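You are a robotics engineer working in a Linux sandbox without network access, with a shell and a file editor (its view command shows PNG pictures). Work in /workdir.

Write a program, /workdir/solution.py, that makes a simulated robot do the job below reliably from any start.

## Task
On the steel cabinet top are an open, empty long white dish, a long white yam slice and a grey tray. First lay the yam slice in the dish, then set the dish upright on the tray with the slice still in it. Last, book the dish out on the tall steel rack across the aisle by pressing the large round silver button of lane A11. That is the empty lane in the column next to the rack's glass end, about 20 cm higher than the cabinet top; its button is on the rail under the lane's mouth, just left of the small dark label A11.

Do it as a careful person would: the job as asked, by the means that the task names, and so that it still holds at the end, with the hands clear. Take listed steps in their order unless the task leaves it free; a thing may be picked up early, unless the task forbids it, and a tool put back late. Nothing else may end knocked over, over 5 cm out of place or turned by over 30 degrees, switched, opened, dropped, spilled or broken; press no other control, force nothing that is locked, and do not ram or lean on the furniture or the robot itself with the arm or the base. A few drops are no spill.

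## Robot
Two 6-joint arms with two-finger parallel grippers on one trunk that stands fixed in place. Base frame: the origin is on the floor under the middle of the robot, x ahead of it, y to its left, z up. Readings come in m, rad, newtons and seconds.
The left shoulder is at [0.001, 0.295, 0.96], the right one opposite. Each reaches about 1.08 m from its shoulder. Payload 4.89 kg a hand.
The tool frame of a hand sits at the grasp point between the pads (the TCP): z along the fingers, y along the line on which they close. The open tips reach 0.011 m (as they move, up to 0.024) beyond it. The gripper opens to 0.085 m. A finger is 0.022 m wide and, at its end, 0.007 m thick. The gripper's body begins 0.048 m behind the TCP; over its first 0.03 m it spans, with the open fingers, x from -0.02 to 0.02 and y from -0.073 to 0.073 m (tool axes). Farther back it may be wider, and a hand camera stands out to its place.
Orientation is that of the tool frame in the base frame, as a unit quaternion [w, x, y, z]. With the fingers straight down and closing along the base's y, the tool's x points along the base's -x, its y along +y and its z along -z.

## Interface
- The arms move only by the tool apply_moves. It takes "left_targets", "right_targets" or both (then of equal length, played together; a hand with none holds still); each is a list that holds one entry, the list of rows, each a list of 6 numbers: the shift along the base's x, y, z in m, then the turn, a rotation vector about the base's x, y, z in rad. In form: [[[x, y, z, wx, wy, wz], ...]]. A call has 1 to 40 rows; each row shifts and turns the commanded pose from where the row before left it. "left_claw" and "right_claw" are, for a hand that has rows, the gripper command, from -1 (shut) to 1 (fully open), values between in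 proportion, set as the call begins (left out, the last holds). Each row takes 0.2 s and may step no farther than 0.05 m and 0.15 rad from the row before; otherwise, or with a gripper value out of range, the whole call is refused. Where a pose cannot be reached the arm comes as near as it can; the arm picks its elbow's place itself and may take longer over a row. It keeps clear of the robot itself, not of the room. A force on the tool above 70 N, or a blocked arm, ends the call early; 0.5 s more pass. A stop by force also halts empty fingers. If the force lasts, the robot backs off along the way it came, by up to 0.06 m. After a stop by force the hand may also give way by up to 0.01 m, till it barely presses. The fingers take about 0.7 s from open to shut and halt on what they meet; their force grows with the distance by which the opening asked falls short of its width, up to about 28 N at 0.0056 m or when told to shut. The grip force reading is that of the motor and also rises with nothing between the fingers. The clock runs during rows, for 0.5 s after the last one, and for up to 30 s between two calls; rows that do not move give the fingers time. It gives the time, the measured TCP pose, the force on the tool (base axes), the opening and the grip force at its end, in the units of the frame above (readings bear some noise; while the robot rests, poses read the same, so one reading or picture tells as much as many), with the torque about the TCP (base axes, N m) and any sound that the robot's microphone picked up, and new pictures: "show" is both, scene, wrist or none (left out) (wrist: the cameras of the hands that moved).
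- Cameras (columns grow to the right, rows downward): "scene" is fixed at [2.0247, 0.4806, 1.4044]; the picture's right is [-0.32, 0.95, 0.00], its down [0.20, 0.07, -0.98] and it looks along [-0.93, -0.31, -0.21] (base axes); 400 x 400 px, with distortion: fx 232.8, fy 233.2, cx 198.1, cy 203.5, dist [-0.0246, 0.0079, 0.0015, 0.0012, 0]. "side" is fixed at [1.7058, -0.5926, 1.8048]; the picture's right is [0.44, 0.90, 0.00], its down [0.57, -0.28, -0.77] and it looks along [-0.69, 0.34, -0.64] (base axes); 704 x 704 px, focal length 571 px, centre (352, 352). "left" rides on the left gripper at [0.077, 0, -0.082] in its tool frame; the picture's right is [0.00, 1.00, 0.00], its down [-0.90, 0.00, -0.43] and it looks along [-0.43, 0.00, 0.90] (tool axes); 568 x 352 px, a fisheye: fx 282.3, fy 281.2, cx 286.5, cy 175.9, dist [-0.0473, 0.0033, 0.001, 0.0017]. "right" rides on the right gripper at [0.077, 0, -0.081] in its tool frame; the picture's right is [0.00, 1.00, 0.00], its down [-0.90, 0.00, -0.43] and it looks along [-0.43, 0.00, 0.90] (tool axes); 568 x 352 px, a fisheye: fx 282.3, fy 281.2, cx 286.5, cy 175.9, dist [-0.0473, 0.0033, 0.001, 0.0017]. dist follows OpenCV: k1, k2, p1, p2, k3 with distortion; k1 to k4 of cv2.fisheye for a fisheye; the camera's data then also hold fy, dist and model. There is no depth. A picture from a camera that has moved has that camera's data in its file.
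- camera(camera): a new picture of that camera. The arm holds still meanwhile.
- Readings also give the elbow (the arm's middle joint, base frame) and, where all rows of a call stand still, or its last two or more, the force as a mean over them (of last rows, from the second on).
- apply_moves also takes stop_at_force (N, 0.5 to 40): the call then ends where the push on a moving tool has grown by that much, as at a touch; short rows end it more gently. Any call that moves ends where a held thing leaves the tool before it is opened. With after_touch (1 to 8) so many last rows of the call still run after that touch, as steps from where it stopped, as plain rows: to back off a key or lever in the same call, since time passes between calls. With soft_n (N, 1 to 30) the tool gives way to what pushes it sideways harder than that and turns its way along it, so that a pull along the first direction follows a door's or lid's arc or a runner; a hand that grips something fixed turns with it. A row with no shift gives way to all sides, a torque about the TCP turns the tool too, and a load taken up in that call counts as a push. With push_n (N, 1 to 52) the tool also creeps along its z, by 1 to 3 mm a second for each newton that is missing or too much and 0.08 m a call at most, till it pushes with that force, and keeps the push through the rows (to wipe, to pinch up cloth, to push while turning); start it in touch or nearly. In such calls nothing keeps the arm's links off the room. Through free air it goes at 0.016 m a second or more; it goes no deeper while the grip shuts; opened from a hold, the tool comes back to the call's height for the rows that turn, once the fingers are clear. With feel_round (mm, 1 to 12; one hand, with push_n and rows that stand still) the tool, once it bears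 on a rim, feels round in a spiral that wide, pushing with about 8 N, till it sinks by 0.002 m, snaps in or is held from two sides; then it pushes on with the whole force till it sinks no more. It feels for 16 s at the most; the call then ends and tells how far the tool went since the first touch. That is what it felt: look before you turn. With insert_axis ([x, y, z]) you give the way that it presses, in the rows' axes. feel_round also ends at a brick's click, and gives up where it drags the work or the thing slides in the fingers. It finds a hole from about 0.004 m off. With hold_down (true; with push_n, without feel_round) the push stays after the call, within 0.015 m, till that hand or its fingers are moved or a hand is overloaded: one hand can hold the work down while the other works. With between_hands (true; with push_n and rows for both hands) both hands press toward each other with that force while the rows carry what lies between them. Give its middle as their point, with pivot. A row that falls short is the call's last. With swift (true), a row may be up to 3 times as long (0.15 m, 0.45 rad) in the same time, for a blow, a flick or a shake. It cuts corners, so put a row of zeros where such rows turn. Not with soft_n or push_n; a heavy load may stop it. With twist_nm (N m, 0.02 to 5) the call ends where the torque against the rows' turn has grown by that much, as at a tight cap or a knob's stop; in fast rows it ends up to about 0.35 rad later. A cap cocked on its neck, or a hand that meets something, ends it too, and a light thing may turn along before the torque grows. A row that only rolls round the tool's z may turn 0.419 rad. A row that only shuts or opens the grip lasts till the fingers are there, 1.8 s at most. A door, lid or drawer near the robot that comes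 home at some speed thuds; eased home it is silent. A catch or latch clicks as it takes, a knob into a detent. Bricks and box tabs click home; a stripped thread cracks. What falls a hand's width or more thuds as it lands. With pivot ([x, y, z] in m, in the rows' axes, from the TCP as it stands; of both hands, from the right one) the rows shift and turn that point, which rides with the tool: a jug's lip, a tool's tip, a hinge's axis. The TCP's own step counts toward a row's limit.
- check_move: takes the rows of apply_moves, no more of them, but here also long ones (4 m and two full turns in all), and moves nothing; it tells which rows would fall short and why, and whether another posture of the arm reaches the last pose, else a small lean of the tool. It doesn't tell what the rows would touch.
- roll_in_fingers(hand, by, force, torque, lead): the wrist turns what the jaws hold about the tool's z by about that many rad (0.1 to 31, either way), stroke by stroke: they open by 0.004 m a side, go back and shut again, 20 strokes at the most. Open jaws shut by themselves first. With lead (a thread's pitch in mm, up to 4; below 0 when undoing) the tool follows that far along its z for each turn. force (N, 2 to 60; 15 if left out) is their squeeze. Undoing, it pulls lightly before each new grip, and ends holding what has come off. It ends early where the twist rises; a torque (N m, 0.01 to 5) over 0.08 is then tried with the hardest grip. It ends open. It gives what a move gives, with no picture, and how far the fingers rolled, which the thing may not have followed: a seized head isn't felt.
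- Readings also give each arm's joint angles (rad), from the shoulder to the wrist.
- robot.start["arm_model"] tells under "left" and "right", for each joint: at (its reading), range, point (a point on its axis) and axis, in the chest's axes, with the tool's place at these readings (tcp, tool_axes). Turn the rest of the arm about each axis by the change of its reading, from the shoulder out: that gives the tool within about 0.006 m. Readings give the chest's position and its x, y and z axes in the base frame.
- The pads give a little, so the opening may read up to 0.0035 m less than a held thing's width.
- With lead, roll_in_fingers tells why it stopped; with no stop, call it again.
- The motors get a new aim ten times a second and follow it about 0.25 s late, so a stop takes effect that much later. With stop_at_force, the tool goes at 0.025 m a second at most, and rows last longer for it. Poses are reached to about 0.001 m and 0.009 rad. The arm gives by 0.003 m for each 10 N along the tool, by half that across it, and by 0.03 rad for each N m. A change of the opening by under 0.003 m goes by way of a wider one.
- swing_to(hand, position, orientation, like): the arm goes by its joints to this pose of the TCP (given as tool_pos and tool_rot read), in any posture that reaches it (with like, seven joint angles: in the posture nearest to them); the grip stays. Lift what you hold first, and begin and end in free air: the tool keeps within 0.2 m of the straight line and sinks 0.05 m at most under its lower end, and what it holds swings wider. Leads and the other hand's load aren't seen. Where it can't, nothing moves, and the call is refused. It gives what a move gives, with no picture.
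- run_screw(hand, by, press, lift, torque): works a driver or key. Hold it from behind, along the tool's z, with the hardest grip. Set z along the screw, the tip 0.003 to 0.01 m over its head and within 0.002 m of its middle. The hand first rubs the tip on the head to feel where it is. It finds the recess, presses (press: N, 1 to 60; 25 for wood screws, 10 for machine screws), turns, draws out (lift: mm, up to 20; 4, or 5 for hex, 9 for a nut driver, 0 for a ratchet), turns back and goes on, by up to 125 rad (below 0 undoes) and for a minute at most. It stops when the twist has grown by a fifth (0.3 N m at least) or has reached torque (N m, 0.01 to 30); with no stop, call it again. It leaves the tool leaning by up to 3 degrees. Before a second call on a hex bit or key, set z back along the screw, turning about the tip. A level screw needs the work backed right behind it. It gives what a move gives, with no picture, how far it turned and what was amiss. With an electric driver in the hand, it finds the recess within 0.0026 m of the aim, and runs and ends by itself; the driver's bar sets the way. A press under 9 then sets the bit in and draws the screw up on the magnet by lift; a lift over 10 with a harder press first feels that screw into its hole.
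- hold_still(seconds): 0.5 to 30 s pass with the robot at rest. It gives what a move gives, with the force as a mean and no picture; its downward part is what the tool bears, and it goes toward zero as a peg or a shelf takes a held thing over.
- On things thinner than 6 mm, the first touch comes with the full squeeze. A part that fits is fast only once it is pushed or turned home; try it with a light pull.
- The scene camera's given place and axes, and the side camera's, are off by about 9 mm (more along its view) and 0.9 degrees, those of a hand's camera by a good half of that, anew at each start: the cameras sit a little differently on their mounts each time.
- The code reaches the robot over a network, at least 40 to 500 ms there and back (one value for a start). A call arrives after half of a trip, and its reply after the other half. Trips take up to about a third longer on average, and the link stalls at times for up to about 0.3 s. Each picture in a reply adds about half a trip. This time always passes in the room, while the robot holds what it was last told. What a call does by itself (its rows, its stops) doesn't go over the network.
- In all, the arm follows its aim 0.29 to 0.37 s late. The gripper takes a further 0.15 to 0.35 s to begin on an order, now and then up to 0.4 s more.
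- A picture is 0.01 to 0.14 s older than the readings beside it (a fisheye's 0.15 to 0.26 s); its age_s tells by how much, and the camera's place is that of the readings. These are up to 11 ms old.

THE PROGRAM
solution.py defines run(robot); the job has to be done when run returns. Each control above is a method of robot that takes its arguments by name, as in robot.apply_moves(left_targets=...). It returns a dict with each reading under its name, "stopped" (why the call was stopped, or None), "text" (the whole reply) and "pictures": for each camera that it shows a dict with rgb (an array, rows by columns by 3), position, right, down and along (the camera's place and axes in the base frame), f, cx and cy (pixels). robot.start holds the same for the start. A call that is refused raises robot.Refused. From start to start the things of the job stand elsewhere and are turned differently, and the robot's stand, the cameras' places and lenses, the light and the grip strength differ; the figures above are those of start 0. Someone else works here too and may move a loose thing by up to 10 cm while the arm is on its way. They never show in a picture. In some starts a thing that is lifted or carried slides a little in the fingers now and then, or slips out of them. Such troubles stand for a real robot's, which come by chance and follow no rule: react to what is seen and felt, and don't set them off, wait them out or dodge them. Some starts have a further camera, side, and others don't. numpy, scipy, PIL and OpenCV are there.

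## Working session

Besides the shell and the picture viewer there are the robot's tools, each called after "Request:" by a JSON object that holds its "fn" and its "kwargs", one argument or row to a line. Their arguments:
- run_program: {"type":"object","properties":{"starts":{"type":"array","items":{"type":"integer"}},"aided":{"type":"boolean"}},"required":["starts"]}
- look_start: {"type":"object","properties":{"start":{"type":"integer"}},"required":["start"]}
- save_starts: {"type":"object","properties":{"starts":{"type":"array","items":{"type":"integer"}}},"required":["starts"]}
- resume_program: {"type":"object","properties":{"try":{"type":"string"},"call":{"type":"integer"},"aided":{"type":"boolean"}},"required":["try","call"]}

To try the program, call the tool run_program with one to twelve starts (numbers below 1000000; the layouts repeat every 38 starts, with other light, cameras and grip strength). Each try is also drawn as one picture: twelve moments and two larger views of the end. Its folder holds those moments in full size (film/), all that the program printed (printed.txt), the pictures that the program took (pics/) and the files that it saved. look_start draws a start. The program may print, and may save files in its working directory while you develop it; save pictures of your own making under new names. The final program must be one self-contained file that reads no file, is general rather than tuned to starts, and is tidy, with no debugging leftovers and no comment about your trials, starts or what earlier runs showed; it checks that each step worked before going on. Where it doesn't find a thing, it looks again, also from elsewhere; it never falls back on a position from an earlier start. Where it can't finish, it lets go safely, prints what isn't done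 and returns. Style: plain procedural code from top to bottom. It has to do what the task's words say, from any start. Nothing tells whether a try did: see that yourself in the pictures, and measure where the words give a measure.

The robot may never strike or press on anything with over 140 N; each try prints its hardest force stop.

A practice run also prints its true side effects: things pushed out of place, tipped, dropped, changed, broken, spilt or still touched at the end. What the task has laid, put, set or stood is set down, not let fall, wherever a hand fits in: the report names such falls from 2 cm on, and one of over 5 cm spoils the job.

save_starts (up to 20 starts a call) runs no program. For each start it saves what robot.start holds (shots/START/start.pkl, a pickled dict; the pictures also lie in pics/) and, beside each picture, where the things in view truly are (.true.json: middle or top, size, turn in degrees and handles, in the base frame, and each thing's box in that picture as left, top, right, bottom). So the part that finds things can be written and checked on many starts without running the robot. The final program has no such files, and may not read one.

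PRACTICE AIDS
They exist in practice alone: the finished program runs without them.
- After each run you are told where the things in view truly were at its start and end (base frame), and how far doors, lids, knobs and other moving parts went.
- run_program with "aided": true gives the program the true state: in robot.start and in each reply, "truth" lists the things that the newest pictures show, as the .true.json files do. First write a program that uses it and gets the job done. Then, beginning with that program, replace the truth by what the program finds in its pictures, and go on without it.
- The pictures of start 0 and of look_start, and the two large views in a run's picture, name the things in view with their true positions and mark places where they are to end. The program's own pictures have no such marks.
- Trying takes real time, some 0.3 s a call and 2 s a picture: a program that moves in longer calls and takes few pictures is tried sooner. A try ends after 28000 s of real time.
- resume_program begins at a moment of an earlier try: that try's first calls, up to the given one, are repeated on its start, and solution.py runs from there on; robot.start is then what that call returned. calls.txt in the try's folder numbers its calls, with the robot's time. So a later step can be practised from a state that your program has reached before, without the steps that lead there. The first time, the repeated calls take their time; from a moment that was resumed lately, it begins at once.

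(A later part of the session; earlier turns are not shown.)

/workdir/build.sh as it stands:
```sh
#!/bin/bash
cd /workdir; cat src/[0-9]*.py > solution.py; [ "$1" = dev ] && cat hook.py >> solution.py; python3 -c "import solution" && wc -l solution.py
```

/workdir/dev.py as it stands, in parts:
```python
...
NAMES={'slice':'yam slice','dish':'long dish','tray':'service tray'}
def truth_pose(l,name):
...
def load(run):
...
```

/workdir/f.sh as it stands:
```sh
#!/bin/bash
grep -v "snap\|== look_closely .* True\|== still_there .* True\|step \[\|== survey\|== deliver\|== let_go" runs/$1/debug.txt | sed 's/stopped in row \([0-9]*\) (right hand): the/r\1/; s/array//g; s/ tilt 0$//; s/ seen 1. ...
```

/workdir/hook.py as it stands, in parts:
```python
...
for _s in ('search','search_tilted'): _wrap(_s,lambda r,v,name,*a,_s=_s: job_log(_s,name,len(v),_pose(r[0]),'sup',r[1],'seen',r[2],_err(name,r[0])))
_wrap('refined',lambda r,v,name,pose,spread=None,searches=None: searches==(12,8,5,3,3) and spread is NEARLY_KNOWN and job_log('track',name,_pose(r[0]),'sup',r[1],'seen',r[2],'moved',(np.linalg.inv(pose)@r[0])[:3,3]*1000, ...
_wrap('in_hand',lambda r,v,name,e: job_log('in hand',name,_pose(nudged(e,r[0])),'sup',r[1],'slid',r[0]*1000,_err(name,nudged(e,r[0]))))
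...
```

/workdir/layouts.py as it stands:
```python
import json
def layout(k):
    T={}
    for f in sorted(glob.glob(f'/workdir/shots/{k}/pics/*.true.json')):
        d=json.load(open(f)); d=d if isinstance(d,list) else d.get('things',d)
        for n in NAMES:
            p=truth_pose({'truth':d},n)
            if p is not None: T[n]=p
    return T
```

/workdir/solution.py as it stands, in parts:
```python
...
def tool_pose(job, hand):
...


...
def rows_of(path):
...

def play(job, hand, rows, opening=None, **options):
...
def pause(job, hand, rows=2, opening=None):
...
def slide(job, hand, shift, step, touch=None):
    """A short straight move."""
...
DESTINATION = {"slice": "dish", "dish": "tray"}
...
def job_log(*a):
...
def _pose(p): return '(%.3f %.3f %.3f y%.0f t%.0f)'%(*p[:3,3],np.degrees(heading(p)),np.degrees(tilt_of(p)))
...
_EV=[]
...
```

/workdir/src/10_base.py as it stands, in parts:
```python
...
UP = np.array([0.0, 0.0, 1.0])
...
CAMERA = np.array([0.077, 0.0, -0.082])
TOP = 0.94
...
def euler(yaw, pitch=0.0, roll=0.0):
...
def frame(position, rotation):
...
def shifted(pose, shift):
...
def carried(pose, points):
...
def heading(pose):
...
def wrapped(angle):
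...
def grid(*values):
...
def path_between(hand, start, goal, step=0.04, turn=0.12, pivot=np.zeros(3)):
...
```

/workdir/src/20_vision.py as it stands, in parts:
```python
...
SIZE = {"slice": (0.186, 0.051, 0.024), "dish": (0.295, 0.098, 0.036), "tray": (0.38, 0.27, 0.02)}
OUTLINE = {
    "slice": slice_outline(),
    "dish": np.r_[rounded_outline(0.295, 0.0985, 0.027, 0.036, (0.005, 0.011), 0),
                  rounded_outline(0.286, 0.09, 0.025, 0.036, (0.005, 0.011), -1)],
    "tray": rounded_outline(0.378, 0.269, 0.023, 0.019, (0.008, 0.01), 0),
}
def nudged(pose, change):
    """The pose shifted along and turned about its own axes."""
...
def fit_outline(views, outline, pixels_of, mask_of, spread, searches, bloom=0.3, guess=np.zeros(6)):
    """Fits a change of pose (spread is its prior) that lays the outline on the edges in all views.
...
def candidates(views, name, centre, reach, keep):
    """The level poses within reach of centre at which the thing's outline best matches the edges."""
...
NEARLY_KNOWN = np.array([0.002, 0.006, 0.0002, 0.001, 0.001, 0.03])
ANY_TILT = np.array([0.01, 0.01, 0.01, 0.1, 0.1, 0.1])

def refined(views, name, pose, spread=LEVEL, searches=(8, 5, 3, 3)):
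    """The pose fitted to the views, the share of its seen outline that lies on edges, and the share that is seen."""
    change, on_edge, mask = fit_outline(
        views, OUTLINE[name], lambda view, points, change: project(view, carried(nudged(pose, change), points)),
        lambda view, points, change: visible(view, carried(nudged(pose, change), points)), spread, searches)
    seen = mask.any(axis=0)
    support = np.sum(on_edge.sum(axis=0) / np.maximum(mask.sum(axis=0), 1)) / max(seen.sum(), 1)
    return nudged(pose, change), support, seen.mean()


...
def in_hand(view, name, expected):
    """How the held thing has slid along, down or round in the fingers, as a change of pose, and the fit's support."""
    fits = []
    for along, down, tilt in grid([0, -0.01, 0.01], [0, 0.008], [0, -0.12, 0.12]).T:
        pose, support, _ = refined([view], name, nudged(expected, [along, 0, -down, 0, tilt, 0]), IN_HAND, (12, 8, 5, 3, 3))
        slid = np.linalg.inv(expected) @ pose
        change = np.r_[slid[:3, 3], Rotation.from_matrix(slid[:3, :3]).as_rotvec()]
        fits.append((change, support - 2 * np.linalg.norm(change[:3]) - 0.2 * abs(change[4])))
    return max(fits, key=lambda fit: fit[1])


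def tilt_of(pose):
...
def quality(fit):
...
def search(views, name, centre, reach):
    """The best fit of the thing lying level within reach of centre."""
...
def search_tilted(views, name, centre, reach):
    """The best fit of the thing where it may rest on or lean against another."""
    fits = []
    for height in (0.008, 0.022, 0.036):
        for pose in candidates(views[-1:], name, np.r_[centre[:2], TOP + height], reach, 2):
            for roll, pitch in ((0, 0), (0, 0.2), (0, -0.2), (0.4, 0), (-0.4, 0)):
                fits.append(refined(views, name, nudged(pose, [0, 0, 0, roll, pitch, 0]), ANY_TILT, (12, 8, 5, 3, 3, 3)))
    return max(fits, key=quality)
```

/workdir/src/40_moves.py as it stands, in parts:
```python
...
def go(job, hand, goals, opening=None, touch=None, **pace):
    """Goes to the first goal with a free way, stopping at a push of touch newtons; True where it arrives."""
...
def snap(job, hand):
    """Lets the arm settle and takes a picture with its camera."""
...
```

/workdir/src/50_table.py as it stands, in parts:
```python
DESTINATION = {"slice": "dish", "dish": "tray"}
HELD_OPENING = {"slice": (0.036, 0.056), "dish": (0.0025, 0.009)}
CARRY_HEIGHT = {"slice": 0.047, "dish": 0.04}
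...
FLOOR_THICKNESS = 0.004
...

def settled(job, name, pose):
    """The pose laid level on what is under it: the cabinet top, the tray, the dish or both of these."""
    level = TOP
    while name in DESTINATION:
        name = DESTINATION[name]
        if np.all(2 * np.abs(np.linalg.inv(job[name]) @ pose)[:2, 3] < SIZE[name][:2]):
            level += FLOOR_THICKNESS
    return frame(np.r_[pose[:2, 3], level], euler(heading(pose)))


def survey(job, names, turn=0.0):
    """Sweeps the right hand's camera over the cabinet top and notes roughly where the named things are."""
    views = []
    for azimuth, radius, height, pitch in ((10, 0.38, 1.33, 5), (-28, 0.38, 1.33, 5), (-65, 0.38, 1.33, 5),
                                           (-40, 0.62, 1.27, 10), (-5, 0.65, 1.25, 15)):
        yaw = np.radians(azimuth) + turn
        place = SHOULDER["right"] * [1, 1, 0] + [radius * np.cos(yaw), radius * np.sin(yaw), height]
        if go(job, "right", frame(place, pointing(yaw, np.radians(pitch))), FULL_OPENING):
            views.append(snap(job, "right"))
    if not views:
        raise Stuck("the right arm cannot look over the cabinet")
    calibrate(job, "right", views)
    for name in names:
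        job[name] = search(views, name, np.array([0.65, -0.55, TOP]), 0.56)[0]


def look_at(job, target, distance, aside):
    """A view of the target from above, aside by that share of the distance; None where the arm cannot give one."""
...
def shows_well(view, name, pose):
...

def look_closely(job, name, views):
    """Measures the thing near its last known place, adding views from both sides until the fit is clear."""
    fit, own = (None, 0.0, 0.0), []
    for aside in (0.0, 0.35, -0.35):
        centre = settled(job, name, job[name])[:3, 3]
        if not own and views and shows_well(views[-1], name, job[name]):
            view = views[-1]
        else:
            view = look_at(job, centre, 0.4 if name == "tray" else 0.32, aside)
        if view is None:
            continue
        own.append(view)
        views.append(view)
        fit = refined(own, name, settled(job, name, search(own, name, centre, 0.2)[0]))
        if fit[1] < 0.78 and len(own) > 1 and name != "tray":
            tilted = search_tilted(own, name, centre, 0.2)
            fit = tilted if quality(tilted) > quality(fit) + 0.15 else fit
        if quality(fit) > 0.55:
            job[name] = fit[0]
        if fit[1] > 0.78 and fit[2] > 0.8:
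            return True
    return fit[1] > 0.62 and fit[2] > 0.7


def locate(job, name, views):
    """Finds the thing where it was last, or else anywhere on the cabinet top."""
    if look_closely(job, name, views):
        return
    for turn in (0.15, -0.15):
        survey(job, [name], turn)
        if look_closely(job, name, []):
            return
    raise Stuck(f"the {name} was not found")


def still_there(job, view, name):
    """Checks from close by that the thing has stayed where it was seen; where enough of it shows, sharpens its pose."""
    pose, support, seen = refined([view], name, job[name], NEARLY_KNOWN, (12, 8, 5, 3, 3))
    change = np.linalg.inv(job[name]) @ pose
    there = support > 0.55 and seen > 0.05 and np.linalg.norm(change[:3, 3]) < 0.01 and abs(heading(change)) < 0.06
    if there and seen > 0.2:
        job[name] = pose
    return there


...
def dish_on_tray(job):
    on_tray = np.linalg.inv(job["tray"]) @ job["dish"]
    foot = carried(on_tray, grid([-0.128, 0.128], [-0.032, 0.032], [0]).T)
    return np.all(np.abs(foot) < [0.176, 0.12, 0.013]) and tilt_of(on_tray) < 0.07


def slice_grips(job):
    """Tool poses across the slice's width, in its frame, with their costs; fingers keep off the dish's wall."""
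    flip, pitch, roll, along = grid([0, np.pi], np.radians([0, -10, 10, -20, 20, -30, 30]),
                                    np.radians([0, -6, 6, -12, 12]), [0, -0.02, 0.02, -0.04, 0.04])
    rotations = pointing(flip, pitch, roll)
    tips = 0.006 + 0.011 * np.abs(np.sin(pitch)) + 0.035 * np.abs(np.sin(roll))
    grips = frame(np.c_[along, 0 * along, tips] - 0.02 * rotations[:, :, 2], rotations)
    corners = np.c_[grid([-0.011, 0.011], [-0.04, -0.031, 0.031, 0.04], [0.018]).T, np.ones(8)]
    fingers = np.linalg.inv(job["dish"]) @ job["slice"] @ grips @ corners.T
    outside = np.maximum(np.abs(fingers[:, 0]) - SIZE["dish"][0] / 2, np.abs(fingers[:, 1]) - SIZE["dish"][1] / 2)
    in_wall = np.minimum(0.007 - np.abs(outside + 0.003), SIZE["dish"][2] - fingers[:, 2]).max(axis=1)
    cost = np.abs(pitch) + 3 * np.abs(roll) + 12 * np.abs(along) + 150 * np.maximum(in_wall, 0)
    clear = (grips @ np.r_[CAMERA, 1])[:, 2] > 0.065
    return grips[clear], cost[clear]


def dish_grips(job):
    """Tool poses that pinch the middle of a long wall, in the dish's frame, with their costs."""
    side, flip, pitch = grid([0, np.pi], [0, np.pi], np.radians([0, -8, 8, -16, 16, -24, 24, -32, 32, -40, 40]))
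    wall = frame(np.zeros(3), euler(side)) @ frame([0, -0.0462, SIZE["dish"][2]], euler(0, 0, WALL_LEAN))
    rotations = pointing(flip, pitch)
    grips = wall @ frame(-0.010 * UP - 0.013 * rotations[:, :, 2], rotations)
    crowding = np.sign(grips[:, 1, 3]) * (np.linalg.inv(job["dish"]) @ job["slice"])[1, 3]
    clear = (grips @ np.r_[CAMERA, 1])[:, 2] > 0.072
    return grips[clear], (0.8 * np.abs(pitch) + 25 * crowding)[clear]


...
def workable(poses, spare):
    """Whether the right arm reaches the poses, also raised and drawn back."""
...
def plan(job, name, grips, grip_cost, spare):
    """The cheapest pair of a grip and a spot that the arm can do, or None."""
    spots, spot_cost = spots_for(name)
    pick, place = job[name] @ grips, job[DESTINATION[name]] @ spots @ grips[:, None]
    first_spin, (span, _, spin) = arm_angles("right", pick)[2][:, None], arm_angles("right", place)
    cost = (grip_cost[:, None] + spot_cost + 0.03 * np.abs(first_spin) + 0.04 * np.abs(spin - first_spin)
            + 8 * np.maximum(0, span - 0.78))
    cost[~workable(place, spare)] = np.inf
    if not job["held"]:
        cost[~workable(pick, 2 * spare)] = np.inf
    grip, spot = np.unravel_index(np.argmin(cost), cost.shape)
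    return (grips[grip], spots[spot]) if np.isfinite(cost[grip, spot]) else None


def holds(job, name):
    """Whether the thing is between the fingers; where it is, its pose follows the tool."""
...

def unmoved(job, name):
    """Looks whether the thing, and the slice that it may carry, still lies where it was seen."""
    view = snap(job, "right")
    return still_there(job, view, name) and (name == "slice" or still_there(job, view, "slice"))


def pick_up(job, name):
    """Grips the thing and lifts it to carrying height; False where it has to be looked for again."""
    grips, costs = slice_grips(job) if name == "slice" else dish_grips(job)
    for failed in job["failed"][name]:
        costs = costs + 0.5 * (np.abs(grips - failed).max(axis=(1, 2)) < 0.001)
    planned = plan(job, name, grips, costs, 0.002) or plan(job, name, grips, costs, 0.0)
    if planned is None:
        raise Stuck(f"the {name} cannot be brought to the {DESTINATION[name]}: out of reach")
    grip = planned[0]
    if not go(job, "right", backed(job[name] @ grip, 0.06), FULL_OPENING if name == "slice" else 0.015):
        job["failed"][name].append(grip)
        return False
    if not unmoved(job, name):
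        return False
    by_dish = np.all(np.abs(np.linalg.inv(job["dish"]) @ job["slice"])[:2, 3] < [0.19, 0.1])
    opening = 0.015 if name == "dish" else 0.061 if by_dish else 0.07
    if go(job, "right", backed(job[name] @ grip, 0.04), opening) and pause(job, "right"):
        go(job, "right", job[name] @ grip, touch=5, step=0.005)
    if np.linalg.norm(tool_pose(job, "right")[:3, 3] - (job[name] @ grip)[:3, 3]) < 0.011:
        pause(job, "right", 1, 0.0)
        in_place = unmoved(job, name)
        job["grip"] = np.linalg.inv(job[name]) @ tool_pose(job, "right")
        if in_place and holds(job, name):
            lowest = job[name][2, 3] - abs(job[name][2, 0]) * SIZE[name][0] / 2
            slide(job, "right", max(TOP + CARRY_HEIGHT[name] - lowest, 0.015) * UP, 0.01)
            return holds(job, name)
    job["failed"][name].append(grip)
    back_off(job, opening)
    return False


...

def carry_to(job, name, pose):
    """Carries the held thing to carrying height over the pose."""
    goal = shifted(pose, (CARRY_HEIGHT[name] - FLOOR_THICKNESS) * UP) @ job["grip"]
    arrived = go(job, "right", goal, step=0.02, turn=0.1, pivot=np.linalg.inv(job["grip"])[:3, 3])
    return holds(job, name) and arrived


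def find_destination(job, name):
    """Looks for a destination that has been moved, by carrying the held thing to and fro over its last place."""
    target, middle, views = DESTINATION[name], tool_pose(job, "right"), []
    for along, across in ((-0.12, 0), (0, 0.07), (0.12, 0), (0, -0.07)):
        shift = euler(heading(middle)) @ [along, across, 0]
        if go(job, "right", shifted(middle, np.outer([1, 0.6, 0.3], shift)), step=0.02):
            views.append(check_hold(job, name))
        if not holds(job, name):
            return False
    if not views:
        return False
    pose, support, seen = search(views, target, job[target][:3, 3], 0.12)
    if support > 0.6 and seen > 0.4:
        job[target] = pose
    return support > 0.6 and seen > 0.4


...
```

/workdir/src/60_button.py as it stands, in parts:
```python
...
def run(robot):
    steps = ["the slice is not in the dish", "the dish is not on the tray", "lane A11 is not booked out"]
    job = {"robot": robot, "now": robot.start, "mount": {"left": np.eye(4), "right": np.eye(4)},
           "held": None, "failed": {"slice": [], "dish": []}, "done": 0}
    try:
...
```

View /workdir/v/a.png

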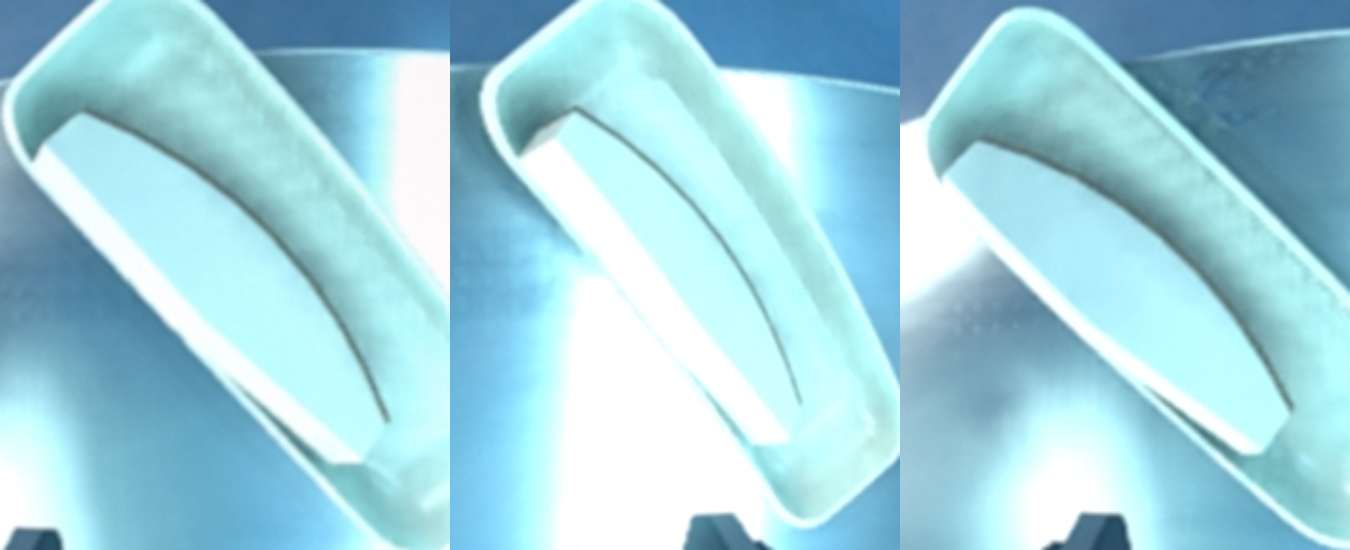

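```bash
cd /workdir && python3 - <<'E'
p='src/20_vision.py'; s=open(p).read()
s=s.replace('''    change, on_edge, mask = fit_outline(
        views, OUTLINE[name], lambda view''','''    outline = OUTLINE[name] * [1, 1, 1, 1, 1, 1, tilt_of(pose) < 0.3]
    change, on_edge, mask = fit_outline(
        views, outline, lambda view''')
s=s.replace('''            for roll, pitch in ((0, 0), (0, 0.2), (0, -0.2), (0.4, 0), (-0.4, 0)):
                fits.append(refined(views, name, nudged(pose, [0, 0, 0, roll, pitch, 0]), ANY_TILT, (12, 8, 5, 3, 3, 3)))
    return max(fits, key=quality)''','''            for roll, pitch in ((0, 0), (0, 0.31), (0, -0.31), (0.35, 0), (-0.35, 0), (0.7, 0), (-0.7, 0)):
                guess = nudged(pose @ frame(top, np.eye(3)), [0, 0, 0, roll, pitch, 0]) @ frame(-top, np.eye(3))
                fits.append(refined(views, name, guess, ANY_TILT, (12, 8, 5, 3)))
    fits.sort(key=quality)
    return max((refined(views, name, pose, ANY_TILT) for pose, _, _ in fits[-5:]), key=quality)''')
s=s.replace('''    fits = []
    for height in (0.008, 0.022, 0.036):
        for pose in candidates(views[-1:]''','''    fits, top = [], SIZE[name][2] * UP
    for height in (0.008, 0.022, 0.036):
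        for pose in candidates(views[:1]''')
s=s.replace('''ANY_TILT =''','''ROUGHLY_KNOWN = np.array([0.003, 0.006, 0.003, 0.05, 0.03, 0.03])
ANY_TILT =''')
open(p,'w').write(s)

p='src/50_table.py'; s=open(p).read()
a=s.index('def settled('); b=s.index('def survey(')
s=s[:a]+'''def outside(job, name, points):
    """How far the points lie outside the thing's rim, seen from above; below zero within it."""
    local = carried(np.linalg.inv(job[name]), points)
    return np.max(np.abs(local[..., :2]) - np.array(SIZE[name][:2]) / 2, axis=-1)


def settled(job, name, pose):
    """The pose laid flat on what is under it: the cabinet top, the tray or the dish."""
    ground = frame(TOP * UP, np.eye(3))
    for under in MAY_LIE_ON[name]:
        if outside(job, under, pose[:3, 3]) < 0:
            ground = nudged(job[under], [0, 0, FLOOR_THICKNESS, 0, 0, 0])
    local = np.linalg.inv(ground) @ pose
    return ground @ frame(local[:3, 3] * [1, 1, 0], euler(heading(local)))


def on_a_rim(job, name, pose):
    """Whether the thing, in that pose, would lie across the rim of the dish or the tray."""
    gaps = [outside(job, under, carried(pose, FOOT[name])) for under in MAY_LIE_ON[name]]
    return any(gap.min() < -0.006 < gap.max() for gap in gaps)


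'''+s[b:]
s=s.replace('''HELD_OPENING =''','''MAY_LIE_ON = {"slice": ("tray", "dish"), "dish": ("tray",), "tray": ()}
FOOT = {"slice": OUTLINE["slice"][:, :3] * [1, 1, 0], "dish": OUTLINE["dish"][:, :3] * [0.87, 0.65, 0]}
HELD_OPENING =''')

a=s.index('def look_closely('); b=s.index('def locate(')
s=s[:a]+'''def look_closely(job, name, views):
    """Measures the thing near its last known place, adding views from both sides until the fit is clear."""
    own = []
    for aside in (0.0, 0.35, -0.35):
        centre = settled(job, name, job[name])[:3, 3]
        if not own and views and shows_well(views[-1], name, job[name]):
            view = views[-1]
        else:
            view = look_at(job, centre, 0.4 if name == "tray" else 0.32, aside)
        if view is None:
            continue
        own.append(view)
        views.append(view)
        fit = refined(own, name, settled(job, name, search(own, name, centre, 0.2)[0]))
        if quality(fit) > 0.5:
            job[name] = fit[0]
        if fit[1] > 0.78 and fit[2] > 0.8 and not on_a_rim(job, name, fit[0]):
            return True
    if not own:
        return False
    if MAY_LIE_ON[name]:
        tilted = search_tilted(own, name, centre, 0.2)
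        if quality(tilted) > quality(fit) + (0.0 if on_a_rim(job, name, fit[0]) else 0.2):
            fit = tilted
    found = fit[1] > 0.62 and fit[2] > 0.7
    if found:
        job[name] = fit[0]
    return found


'''+s[b:]

s=s.replace('''    pose, support, seen = refined([view], name, job[name], NEARLY_KNOWN, (12, 8, 5, 3, 3))
''','''    spread = NEARLY_KNOWN if tilt_of(job[name]) < 0.02 else ROUGHLY_KNOWN
    pose, support, seen = refined([view], name, job[name], spread, (12, 8, 5, 3, 3))
''').replace("np.linalg.norm(change[:3, 3]) < 0.01 and abs","np.linalg.norm(change[:2, 3]) < 0.01 and abs")

s=s.replace('''    foot = carried(on_tray, grid([-0.128, 0.128], [-0.032, 0.032], [0]).T)
    return np.all(np.abs(foot) < [0.176, 0.12, 0.013]) and tilt_of(on_tray) < 0.07''','''    return np.all(np.abs(carried(on_tray, FOOT["dish"])) < [0.173, 0.117, 0.013]) and tilt_of(on_tray) < 0.07''')

a=s.index("    corners = np.c_[grid([-0.011"); b=s.index("def dish_grips(")
s=s[:a]+'''    corners = grid([-0.011, 0.011], [-0.04, -0.031, 0.031, 0.04], [0.018], [1])
    fingers = (job["slice"] @ grips @ corners)[:, :3].transpose(0, 2, 1)
    below_rim = job["dish"][2, 3] + SIZE["dish"][2] - fingers[..., 2]
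    in_wall = np.minimum(0.007 - np.abs(outside(job, "dish", fingers) + 0.003), below_rim).max(axis=1)
    cost = np.abs(pitch) + 3 * np.abs(roll) + 12 * np.abs(along) + 150 * np.maximum(in_wall, 0)
    clear = (grips @ np.r_[CAMERA, 1])[:, 2] > 0.065
    return grips[clear], cost[clear]


'''+s[b:]

s=s.replace('''        cost[~workable(pick, 2 * spare)] = np.inf
''','''        cost += 2 * np.maximum(0, pick[:, 2, 2, None] + 0.87)
        cost[~workable(pick, 2 * spare) | ((pick @ np.r_[CAMERA, 1])[:, 2] < TOP + 0.065)] = np.inf
''')

a=s.index('def unmoved('); b=s.index('def pick_up(')
s=s[:a]+'''def unmoved(job, name):
    """Looks whether the thing still lies where it was seen; a doubt that a fresh search has cleared isn't raised twice."""
    view = snap(job, "right")
    if still_there(job, view, name) and (name == "slice" or still_there(job, view, "slice")):
        return True
    cleared = np.linalg.norm(job[name][:2, 3] - job["doubted"]) < 0.006
    job["doubted"] = job[name][:2, 3]
    return cleared


'''+s[b:]
s=s.replace('''            lowest = job[name][2, 3] - abs(job[name][2, 0]) * SIZE[name][0] / 2
''','''            lowest = carried(job[name], FOOT[name])[:, 2].min()
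''')
s=s.replace('''    by_dish = np.all(np.abs(np.linalg.inv(job["dish"]) @ job["slice"])[:2, 3] < [0.19, 0.1])
''','''    by_dish = outside(job, "dish", job["slice"][:3, 3]) < 0.05
''')

a=s.index('def carry_to('); b=s.index('def find_destination(')
s=s[:a]+'''def carry_to(job, name, pose):
    """Carries the held thing to carrying height over the pose; the slice crosses the dish's rim aslant, as
    it would roll off a rim that runs along under it."""
    stops = [shifted(pose, (CARRY_HEIGHT[name] - FLOOR_THICKNESS) * UP)]
    if name == "slice" and np.linalg.norm((pose - job[name])[:2, 3]) > 0.02:
        turn = wrapped(heading(job[name]) - heading(pose))
        aslant = nudged(stops[0], [0, 0, 0, 0, 0, np.copysign(np.clip(abs(turn), 1.0, 2.1), turn)])
        stops = [frame(np.r_[job[name][:2, 3], aslant[2, 3]], aslant[:3, :3]), aslant] + stops
    for stop in stops:
        arrived = go(job, "right", stop @ job["grip"], step=0.02, turn=0.1, pivot=np.linalg.inv(job["grip"])[:3, 3])
        if not holds(job, name):
            return False
    return arrived


'''+s[b:]
open(p,'w').write(s)
p='src/60_button.py'; s=open(p).read()
s=s.replace('"held": None, "failed"','"held": None, "doubted": np.zeros(2), "failed"')
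open(p,'w').write(s)
p='hook.py'; s=open(p).read()
s=s.replace('spread is NEARLY_KNOWN','(spread is NEARLY_KNOWN or spread is ROUGHLY_KNOWN)')
open(p,'w').write(s)
E
cat > t.py <<'E'
exec(open('dev.py').read()); exec(open('layouts.py').read())
for run,t0,n in (('009_start96',95,'slice'),('009_start96',175,'slice'),('009_start86',140,'dish'),('009_start86',140,'slice')):
    V=load(run); W=[v for v in V if v['r']['time_s']>t0 and v['tag']=='look_at'][:3 if run[-2:]=='96' else 2]
    T=truth_pose(W[0],n); t=time.time(); p,s,seen=search_tilted(W,n,T[:3,3],0.2); tr=[t for t in W[0]['truth'] if t['name']==NAMES[n]][0]
    print(run,n,round(s,2),(carried(p,[0,0,SIZE[n][2]/2])-tr['centre'])*1000,np.degrees(tilt_of(p)).round(),tr['tilt'],round(time.time()-t,1))
bad=0
for k in range(38):
    job=layout(k); job['held']=None
    g,spot=plan(job,'slice',*slice_grips(job),0.002); pose=job['dish']@spot; cur=shifted(job['slice'],0.047*UP)
    turn=wrapped(heading(cur)-heading(pose)); goal=shifted(pose,0.043*UP)
    aslant=nudged(goal,[0,0,0,0,0,np.copysign(np.clip(abs(turn),1.0,2.1),turn)]); r=[]
    for st in (frame(np.r_[cur[:2,3],aslant[2,3]],aslant[:3,:3]),aslant,goal):
        pa=path_between('right',cur@g,st@g,0.02,0.1,np.linalg.inv(g)[:3,3]); r.append(None if pa is None else len(pa))
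        if pa is not None: cur=st
    if None in r or max(r[0],r[2])>28: print(k,round(np.degrees(turn)),r)
E
OMP_NUM_THREADS=1 python3 t.py
```

```text
009_start96 slice 0.97 [0.04 0.23 0.35] 44.0 43 3.4
009_start96 slice 0.95 [0.02 0.07 0.43] 44.0 43 3.1
009_start86 dish 0.98 [-1.8  -0.68 -0.24] 13.0 12 3.3
009_start86 slice 1.0 [-1.82 -0.38 -1.13] 10.0 12 3.2
15 15 [None, 37, 13]
```

```bash
cd /workdir && cat > fault.py <<'E'

# ---- development: simulated drops and moved destinations ----
_go=go; _deliver=deliver; _DONE={}; _R={}
def go(job,hand,goals,opening=None,touch=None,**pace):
    name=job['held']
    if 'drop' in MODE and 'pivot' in pace and name not in _DONE:
        want=_R.setdefault(name,_R['rng'].uniform(*{'slice':(-0.05,0.11),'dish':(0.09,0.19)}[name]))
        path=path_between(hand,tool_pose(job,hand),goals,**pace)
        if path is not None:
            d=np.linalg.norm((path@np.r_[pace['pivot'],1])[:,:2]-job[DESTINATION[name]][:2,3],axis=1); k=None
            if want>0 and d.min()<want+0.005<d.max() and np.ptp(d)>0.02: k=max(2,int(np.argmin(abs(d-want))))
            if want<=0 and d.max()<0.02 and len(path)>6: k=len(path)-3+int(want*110)
            if k is not None:
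                _DONE[name]=1; play(job,hand,rows_of(path[:k+1]))
                if holds(job,name):
                    job_log('FAULT drop',name,d[k],_pose(job[name])); _EV.append('DROP')
                    pause(job,'right',5,0.075 if name=='slice' else 0.03); slide(job,'right',0.04*UP,0.02); pause(job,'right',1,0.0)
                return False
    return _go(job,hand,goals,opening,touch,**pace)
def deliver(job,name):
    if 'move' in MODE and ('m',name) not in _DONE:
        _DONE['m',name]=1; r=_R['rng']; a=r.choice([r.uniform(0,6.28),0.0,np.pi],p=[.6,.2,.2]); d=r.uniform(0.03,0.1); t=DESTINATION[name]
        c=[d*np.cos(a),d*np.sin(a),0,0,0,r.uniform(-0.12,0.12)*(np.sin(a)**2>1e-6)]; job[t]=nudged(job[t],c); job_log('FAULT move',t,np.array(c)); _EV.append('MOVE')
    return _deliver(job,name)
_run2=run
def run(robot):
    _DONE.clear(); _R.clear(); _R['rng']=np.random.default_rng(int(robot.start['right_tool_pos'][0]*1e4))
    globals()['book_out']=lambda job: None; _run2(robot)
E
./build.sh dev && cat fault.py >> solution.py && echo "MODE='drop'" >> solution.py
```

```text
1048 solution.py
```

Request:
{"fn": "run_program", "kwargs": {
  "starts": [82,86,96,80,85,88],
  "aided": true
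}}

```text
start 82: the program ran to its end; ended at 287 s after 149 calls; force stops 0; side effects: none; picture: runs/010_start82/film.png
truly, at the start (base frame, m): yam slice middle [0.803, -0.654, 0.952], turned 94.0 degrees; long dish middle [0.629, -0.66, 0.958], turned -83.0 degrees; service tray middle [0.883, -0.301, 0.95], turned -89.0 degrees; lane a eleven button middle [0.505, 0.834, 1.149], slid to -0.0 (shut 0.0, open 0.004)
truly, at the end (base frame, m): yam slice middle [0.884, -0.301, 0.96], turned 90.0 degrees; long dish middle [0.882, -0.301, 0.962], turned -88.0 degrees; service tray middle [0.883, -0.301, 0.95], turned -89.0 degrees; lane a eleven button middle [0.505, 0.834, 1.149], slid to -0.0 (shut 0.0, open 0.004)
truly, parts that move: lane a eleven button slides from 0 (shut) to 4 (open) mm: -0 at the start, -0 to -0 on the way, -0 at the end; top tool drawer unit drawer slides from 0 (shut) to 480 (open) mm: 0 at the start, 0 to 0 on the way, 0 at the end
Done: the slice is in the dish, the dish is on the tray and lane A11 is booked out.
surve pick_:s DROP let_g deliv:s still:s! pick_:s! pick_:s deliv:s pick_:d DROP let_g deliv:d pick_:d deliv:d | t=287 cpu=41 pics=37

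start 86: the program ran to its end; ended at 225 s after 138 calls; force stops 0; side effects: none; picture: runs/010_start86/film.png
truly, at the start (base frame, m): yam slice middle [0.857, -0.742, 0.952], turned 166.0 degrees; long dish middle [0.654, -0.504, 0.958], turned 62.0 degrees; service tray middle [0.968, -0.401, 0.95], turned 97.0 degrees; lane a eleven button middle [0.555, 0.834, 1.149], slid to -0.0 (shut 0.0, open 0.004)
truly, at the end (base frame, m): yam slice middle [0.974, -0.399, 0.96], turned 96.0 degrees; long dish middle [0.965, -0.403, 0.962], turned -82.0 degrees; service tray middle [0.968, -0.401, 0.95], turned 97.0 degrees; lane a eleven button middle [0.555, 0.834, 1.149], slid to -0.0 (shut 0.0, open 0.004)
truly, parts that move: lane a eleven button slides from 0 (shut) to 4 (open) mm: -0 at the start, -0 to -0 on the way, -0 at the end; top tool drawer unit drawer slides from 0 (shut) to 480 (open) mm: 0 at the start, 0 to 0 on the way, 0 at the end; second tool drawer unit drawer slides from 0 (shut) to 480 (open) mm: 0 at the start, 0 to 0 on the way, 0 at the end
Done: the slice is in the dish, the dish is on the tray and lane A11 is booked out.
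surve pick_:s DROP let_g deliv:s pick_:s deliv:s pick_:d DROP let_g deliv:d pick_:d deliv:d | t=225 cpu=38 pics=34

start 96: the program ran to its end; ended at 266 s after 154 calls; force stops 0; side effects: none; picture: runs/010_start96/film.png
truly, at the start (base frame, m): yam slice middle [0.736, -0.842, 0.952], turned 74.0 degrees; long dish middle [0.726, -0.446, 0.958], turned -142.0 degrees; service tray middle [1.108, -0.377, 0.95], turned -92.0 degrees; lane a eleven button middle [0.605, 0.784, 1.149], slid to -0.0 (shut 0.0, open 0.004)
truly, at the end (base frame, m): yam slice middle [1.067, -0.379, 0.96], turned 93.0 degrees; long dish middle [1.058, -0.378, 0.962], turned -90.0 degrees; service tray middle [1.108, -0.378, 0.95], turned -91.0 degrees; lane a eleven button middle [0.605, 0.784, 1.149], slid to -0.0 (shut 0.0, open 0.004)
truly, parts that move: lane a eleven button slides from 0 (shut) to 4 (open) mm: -0 at the start, -0 to -0 on the way, -0 at the end; top tool drawer unit drawer slides from 0 (shut) to 480 (open) mm: 0 at the start, 0 to 0 on the way, 0 at the end; second tool drawer unit drawer slides from 0 (shut) to 480 (open) mm: 0 at the start, 0 to 0 on the way, 0 at the end
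Done: the slice is in the dish, the dish is on the tray and lane A11 is booked out.
surve still:s! pick_:s! pick_:s DROP let_g deliv:s pick_:d DROP let_g deliv:d look_:d! surve pick_:d deliv:d | t=266 cpu=43 pics=42

start 80: the program ran to its end; ended at 188 s after 109 calls; force stops 0; side effects: none; picture: runs/010_start80/film.png
truly, at the start (base frame, m): yam slice middle [0.607, -0.702, 0.952], turned -76.0 degrees; long dish middle [0.704, -0.405, 0.958], turned -89.0 degrees; service tray middle [1.0, -0.396, 0.95], turned 23.0 degrees
truly, at the end (base frame, m): yam slice middle [0.991, -0.404, 0.96], turned -147.0 degrees; long dish middle [0.99, -0.401, 0.962], turned -157.0 degrees; service tray middle [1.0, -0.396, 0.95], turned 23.0 degrees
truly, parts that move: top tool drawer unit drawer slides from 0 (shut) to 480 (open) mm: 0 at the start, 0 to 0 on the way, 0 at the end
Done: the slice is in the dish, the dish is on the tray and lane A11 is booked out.
surve pick_:s DROP let_g deliv:s pick_:d DROP let_g deliv:d pick_:d deliv:d | t=188 cpu=31 pics=27

start 85: the program ran to its end; ended at 211 s after 112 calls; force stops 0; side effects: none; picture: runs/010_start85/film.png
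truly, at the start (base frame, m): yam slice middle [0.65, -0.601, 0.952], turned 60.0 degrees; long dish middle [0.716, -0.274, 0.958], turned 57.0 degrees; service tray middle [1.038, -0.601, 0.95], turned 98.0 degrees
truly, at the end (base frame, m): yam slice middle [1.007, -0.606, 0.96], turned 102.0 degrees; long dish middle [1.008, -0.604, 0.962], turned 98.0 degrees; service tray middle [1.038, -0.601, 0.95], turned 98.0 degrees
truly, parts that move: top tool drawer unit drawer slides from 0 (shut) to 480 (open) mm: 0 at the start, 0 to 0 on the way, 0 at the end
Done: the slice is in the dish, the dish is on the tray and lane A11 is booked out.
surve pick_:s DROP let_g deliv:s pick_:d DROP let_g deliv:d pick_:d deliv:d | t=211 cpu=32 pics=28

start 88: the program ran to its end; ended at 257 s after 148 calls; force stops 0; side effects: none; picture: runs/010_start88/film.png
truly, at the start (base frame, m): yam slice middle [0.805, -0.702, 0.952], turned 77.0 degrees; long dish middle [0.735, -0.406, 0.958], turned -124.0 degrees; service tray middle [1.085, -0.356, 0.95], turned -85.0 degrees
truly, at the end (base frame, m): yam slice middle [1.035, -0.361, 0.96], turned 93.0 degrees; long dish middle [1.039, -0.361, 0.962], turned -85.0 degrees; service tray middle [1.085, -0.356, 0.95], turned -85.0 degrees
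truly, parts that move: top tool drawer unit drawer slides from 0 (shut) to 480 (open) mm: 0 at the start, 0 to 0 on the way, 0 at the end; second tool drawer unit drawer slides from 0 (shut) to 480 (open) mm: 0 at the start, 0 to 0 on the way, 0 at the end
Done: the slice is in the dish, the dish is on the tray and lane A11 is booked out.
surve still:s! pick_:s! pick_:s DROP let_g deliv:s pick_:s deliv:s pick_:d DROP let_g deliv:d pick_:d deliv:d | t=257 cpu=41 pics=38
```

```bash
cd /workdir && ./f.sh 010_start82 8,32 | grep -v plan; echo; ./f.sh 010_start96 20,70 | grep -v "plan\|== s" ; grep -h -A8 FAULT runs/010_start8[05]/debug.txt | grep "FAULT\|search"| cut -c1-150
```

```text
52 track slice (0.803 -0.653 0.940 y94 t0) sup 0.988 seen 0.882 moved [ 0.616 -0.897 0.104] err[1 0 0 y0.0]
63 track slice (0.803 -0.655 0.940 y94 t0) sup 0.974 seen 0.419 moved [-1.18 0.322 -0.282] err[-1 0 -0 y0.2]
65 == pick_up slice True
66 in hand slice (0.803 -0.654 0.985 y94 t0) sup 0.997 slid [ 0.404 0.046 -1.324 -1.962 -1.011 -0.985] err[-0 0 -2 y0.1]
73 FAULT drop slice 0.078 (0.705 -0.657 0.987 y39 t0)
85 search dish 1 (0.628 -0.660 0.940 y96 t0) sup 0.798 err[0 -1 -0 y-0.5]
89 search slice 1 (0.713 -0.667 0.940 y46 t0) sup 0.914 err[-6 -8 -26 y5.4] tilt 17
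94 search slice 2 (0.716 -0.659 0.940 y43 t0) sup 0.398 err[2 -4 -26 y1.5] tilt 17
99 search slice 3 (0.715 -0.665 0.940 y46 t0) sup 0.38 err[-3 -8 -26 y5.1] tilt 17
99 search_tilted slice 3 (0.707 -0.659 0.965 y41 t16) sup 0.875 err[-2 0 -1 y0.4] tilt 17
99 == slice_in_dish False
109 track slice (0.708 -0.660 0.967 y40 t16) sup 0.159 seen 0.882 moved [-1.448 -1.478 1.879] err[-17 65 27 y-15.0]
109 == still_there slice False
109 == pick_up slice False
114 search dish 1 (0.628 -0.660 0.940 y96 t0) sup 0.893 err[-0 -1 -0 y-0.5]
114 search slice 1 (0.771 -0.682 0.940 y54 t0) sup 0.882 err[-1 3 -0 y-0.6]
114 == slice_in_dish False
121 track slice (0.772 -0.684 0.940 y55 t0) sup 0.854 seen 0.882 moved [-0.978 -1.527 0.061] err[-2 1 0 y-0.1]
132 track slice (0.771 -0.681 0.940 y55 t0) sup 0.949 seen 0.419 moved [ 2.104 1.706 -0.234] err[-0 2 -0 y-0.2]
134 == pick_up slice True
135 in hand slice (0.770 -0.681 0.985 y55 t0) sup 0.922 slid [-0.504 -0.243 -1.404 1.572 -0.605 2.58 ] err[-0 2 -2 y-0.0]

88 FAULT drop slice 0.001 (0.726 -0.447 0.988 y54 t0)
100 search dish 1 (0.726 -0.447 0.940 y38 t0) sup 0.78 seen 0.946 err[1 1 -0 y-0.0]
103 search dish 2 (0.726 -0.447 0.940 y38 t0) sup 0.818 seen 0.982 err[1 1 -0 y-0.0]
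103 search slice 1 (0.725 -0.444 0.944 y49 t0) sup 1.0 err[-1 -0 -0 y0.7]
109 search tray 1 (1.103 -0.379 0.940 y89 t0) sup 0.725 err[2 -5 0 y0.6]
113 search tray 2 (1.104 -0.377 0.941 y88 t0) sup 0.699 err[0 -4 1 y0.1]
118 search tray 3 (1.103 -0.377 0.941 y89 t0) sup 0.725 err[1 -5 1 y0.8]
118 == dish_on_tray False
123 track dish (0.725 -0.447 0.940 y38 t0) sup 0.985 seen 0.405 moved [ 0.015 0.669 -0.128] err[1 0 -0 y-0.1]
123 track slice (0.725 -0.443 0.944 y49 t0) sup 0.984 seen 0.667 moved [0.517 0.345 0.046] err[-1 -0 -0 y0.6]
131 track dish (0.724 -0.445 0.940 y38 t0) sup 0.977 seen 0.262 moved [-0.004 2.315 0.086] err[1 -1 -0 y0.3]
131 track slice (0.722 -0.442 0.944 y49 t0) sup 0.981 seen 0.559 moved [-0.329 2.695 0.09 ] err[-0 0 -0 y0.1]
133 == pick_up dish True
134 in hand dish (0.724 -0.445 0.980 y38 t0) sup 0.974 slid [ 0.059 -0.817 0.741 -9.879 -0.537 0.007] err[0 0 0 y0.3]
139 FAULT drop dish 0.176 (0.930 -0.402 0.983 y-43 t0)
148 search dish 1 (0.912 -0.423 0.940 y141 t0) sup 0.55 seen 0.887 err[1 0 -13 y0.1] tilt 7
152 search dish 2 (0.913 -0.424 0.940 y147 t0) sup 0.411 err[-0 -8 -13 y2.8] tilt 7
156 search dish 3 (0.901 -0.441 0.940 y146 t0) sup 0.352 seen 0.988 err[1 3 -12 y-2.0] tilt 6
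156 search_tilted dish 3 (0.911 -0.426 0.949 y141 t10) sup 0.525 err[3 -17 -4 y-7.2] tilt 6
156 == look_closely dish False
181 mount 1.0 [-0.332 0.074 -0.216 1.273 2.471 0.223]
181 search dish 5 (0.917 -0.475 0.940 y164 t0) sup 0.43 err[-30 -24 -11 y0.1] tilt 6
190 search dish 1 (0.898 -0.506 0.940 y169 t0) sup 0.709 seen 0.756 err[-21 -0 -11 y0.6] tilt 5
194 search dish 2 (0.898 -0.506 0.940 y169 t0) sup 0.503 seen 0.935 err[-22 -2 -11 y1.1] tilt 5
198 search dish 3 (0.897 -0.510 0.940 y167 t0) sup 0.515 seen 0.946 err[-22 3 -11 y-0.9] tilt 5
198 search_tilted dish 3 (0.878 -0.503 0.951 y168 t5) sup 0.896 seen 0.792 err[0 -0 -0 y0.2] tilt 5
204 search slice 1 (0.878 -0.518 0.940 y-11 t0) sup 0.878 seen 0.882 err[5 -5 -15 y-2.0] tilt 5
208 search tray 1 (1.104 -0.378 0.940 y89 t0) sup 0.754 err[1 -4 0 y1.4]
212 search tray 2 (1.104 -0.377 0.940 y89 t0) sup 0.641 err[0 -4 0 y1.3]
217 search tray 3 (1.104 -0.377 0.940 y89 t0) sup 0.722 err[0 -4 0 y1.5]
217 == dish_on_tray False
223 track dish (0.878 -0.501 0.953 y168 t6) sup 0.985 seen 0.399 moved [ 0.007 -1.42 1.727] err[0 -1 2 y0.3] tilt 5
223 track slice (0.875 -0.512 0.956 y-8 t6) sup 1.0 seen 0.699 moved [1.203 0.295 1.299] err[-0 1 1 y0.7] tilt 5
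230 track dish (0.878 -0.502 0.953 y168 t6) sup 0.977 seen 0.256 moved [-0.005 0.766 0.826] err[0 -1 2 y0.1] tilt 5
230 track slice (0.874 -0.512 0.956 y-8 t6) sup 0.964 seen 0.591 moved [-0.275 -0.709 0.267] err[0 1 1 y0.8] tilt 5
232 == pick_up dish True
233 in hand dish (0.879 -0.502 0.992 y168 t7) sup 0.952 slid [ 0.049 -0.441 -1.15 -19.573 -0.08 -1.184] err[1 -1 3 y0.1] tilt 6
240 in hand dish (1.052 -0.376 0.978 y-90 t0) sup 0.995 slid [ 0.144 -1.065 -2.085 -11.738 3.677 3.236] err[1 -3 1 y-0.2] tilt 1
240 track tray (1.107 -0.377 0.940 y90 t0) sup 0.841 seen 0.319 moved [ 0.004 -2.655 -0.192] err[-1 -2 0 y0.9]
246 STOP right r14 force on the tool changed by as mu heard None [ 1.008 -0.379 0.986] [-0.1 0.3 -1.7] 0.005
246 lower dish asked 0.047 went 0.033
257 search dish 1 (1.057 -0.379 0.944 y90 t0) sup 1.0 err[1 -1 0 y-0.2]
257 search slice 1 (1.065 -0.380 0.948 y93 t0) sup 1.0 err[-1 2 -0 y-0.2]
70 FAULT drop slice 0.0 (0.704 -0.406 0.987 y-79 t0)
81 search dish 1 (0.704 -0.406 0.940 y91 t0) sup 0.833 seen 1.0 err[1 0 -0 y-0.3] tilt 0
81 search slice 1 (0.706 -0.407 0.944 y-79 t0) sup 1.0 seen 1.0 err[1 -0 -0 y-0.4] tilt 0
106 FAULT drop dish 0.185 (0.817 -0.403 0.979 y64 t0)
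118 search dish 1 (0.822 -0.412 0.944 y64 t0) sup 0.583 seen 1.0 err[6 8 -16 y0.1] tilt 0
121 search dish 2 (0.821 -0.405 0.944 y64 t0) sup 0.595 seen 1.0 err[1 4 -16 y0.3] tilt 0
126 search dish 3 (0.824 -0.401 0.944 y64 t0) sup 0.54 seen 1.0 err[-5 4 -16 y0.1] tilt 0
76 FAULT drop slice 0.0 (0.716 -0.276 0.986 y63 t0)
86 search dish 1 (0.715 -0.274 0.940 y57 t0) sup 0.869 seen 1.0 err[-1 0 -0 y0.3] tilt 0
86 search slice 1 (0.715 -0.276 0.944 y62 t0) sup 0.989 seen 1.0 err[-1 1 -0 y-0.3] tilt 0
115 FAULT drop dish 0.16 (0.912 -0.498 0.979 y85 t0)
127 search dish 1 (0.924 -0.508 0.944 y87 t0) sup 0.643 seen 1.0 err[-9 -10 -16 y0.3] tilt 0
131 search dish 2 (0.925 -0.502 0.944 y87 t0) sup 0.542 seen 1.0 err[-2 -10 -16 y0.4] tilt 0
135 search dish 3 (0.925 -0.491 0.944 y87 t0) sup 0.536 seen 1.0 err[9 -9 -16 y0.4] tilt 0
```

```bash
cd /workdir && ./build.sh dev && cat fault.py >> solution.py && echo "MODE='move'" >> solution.py
```

```text
1048 solution.py
```

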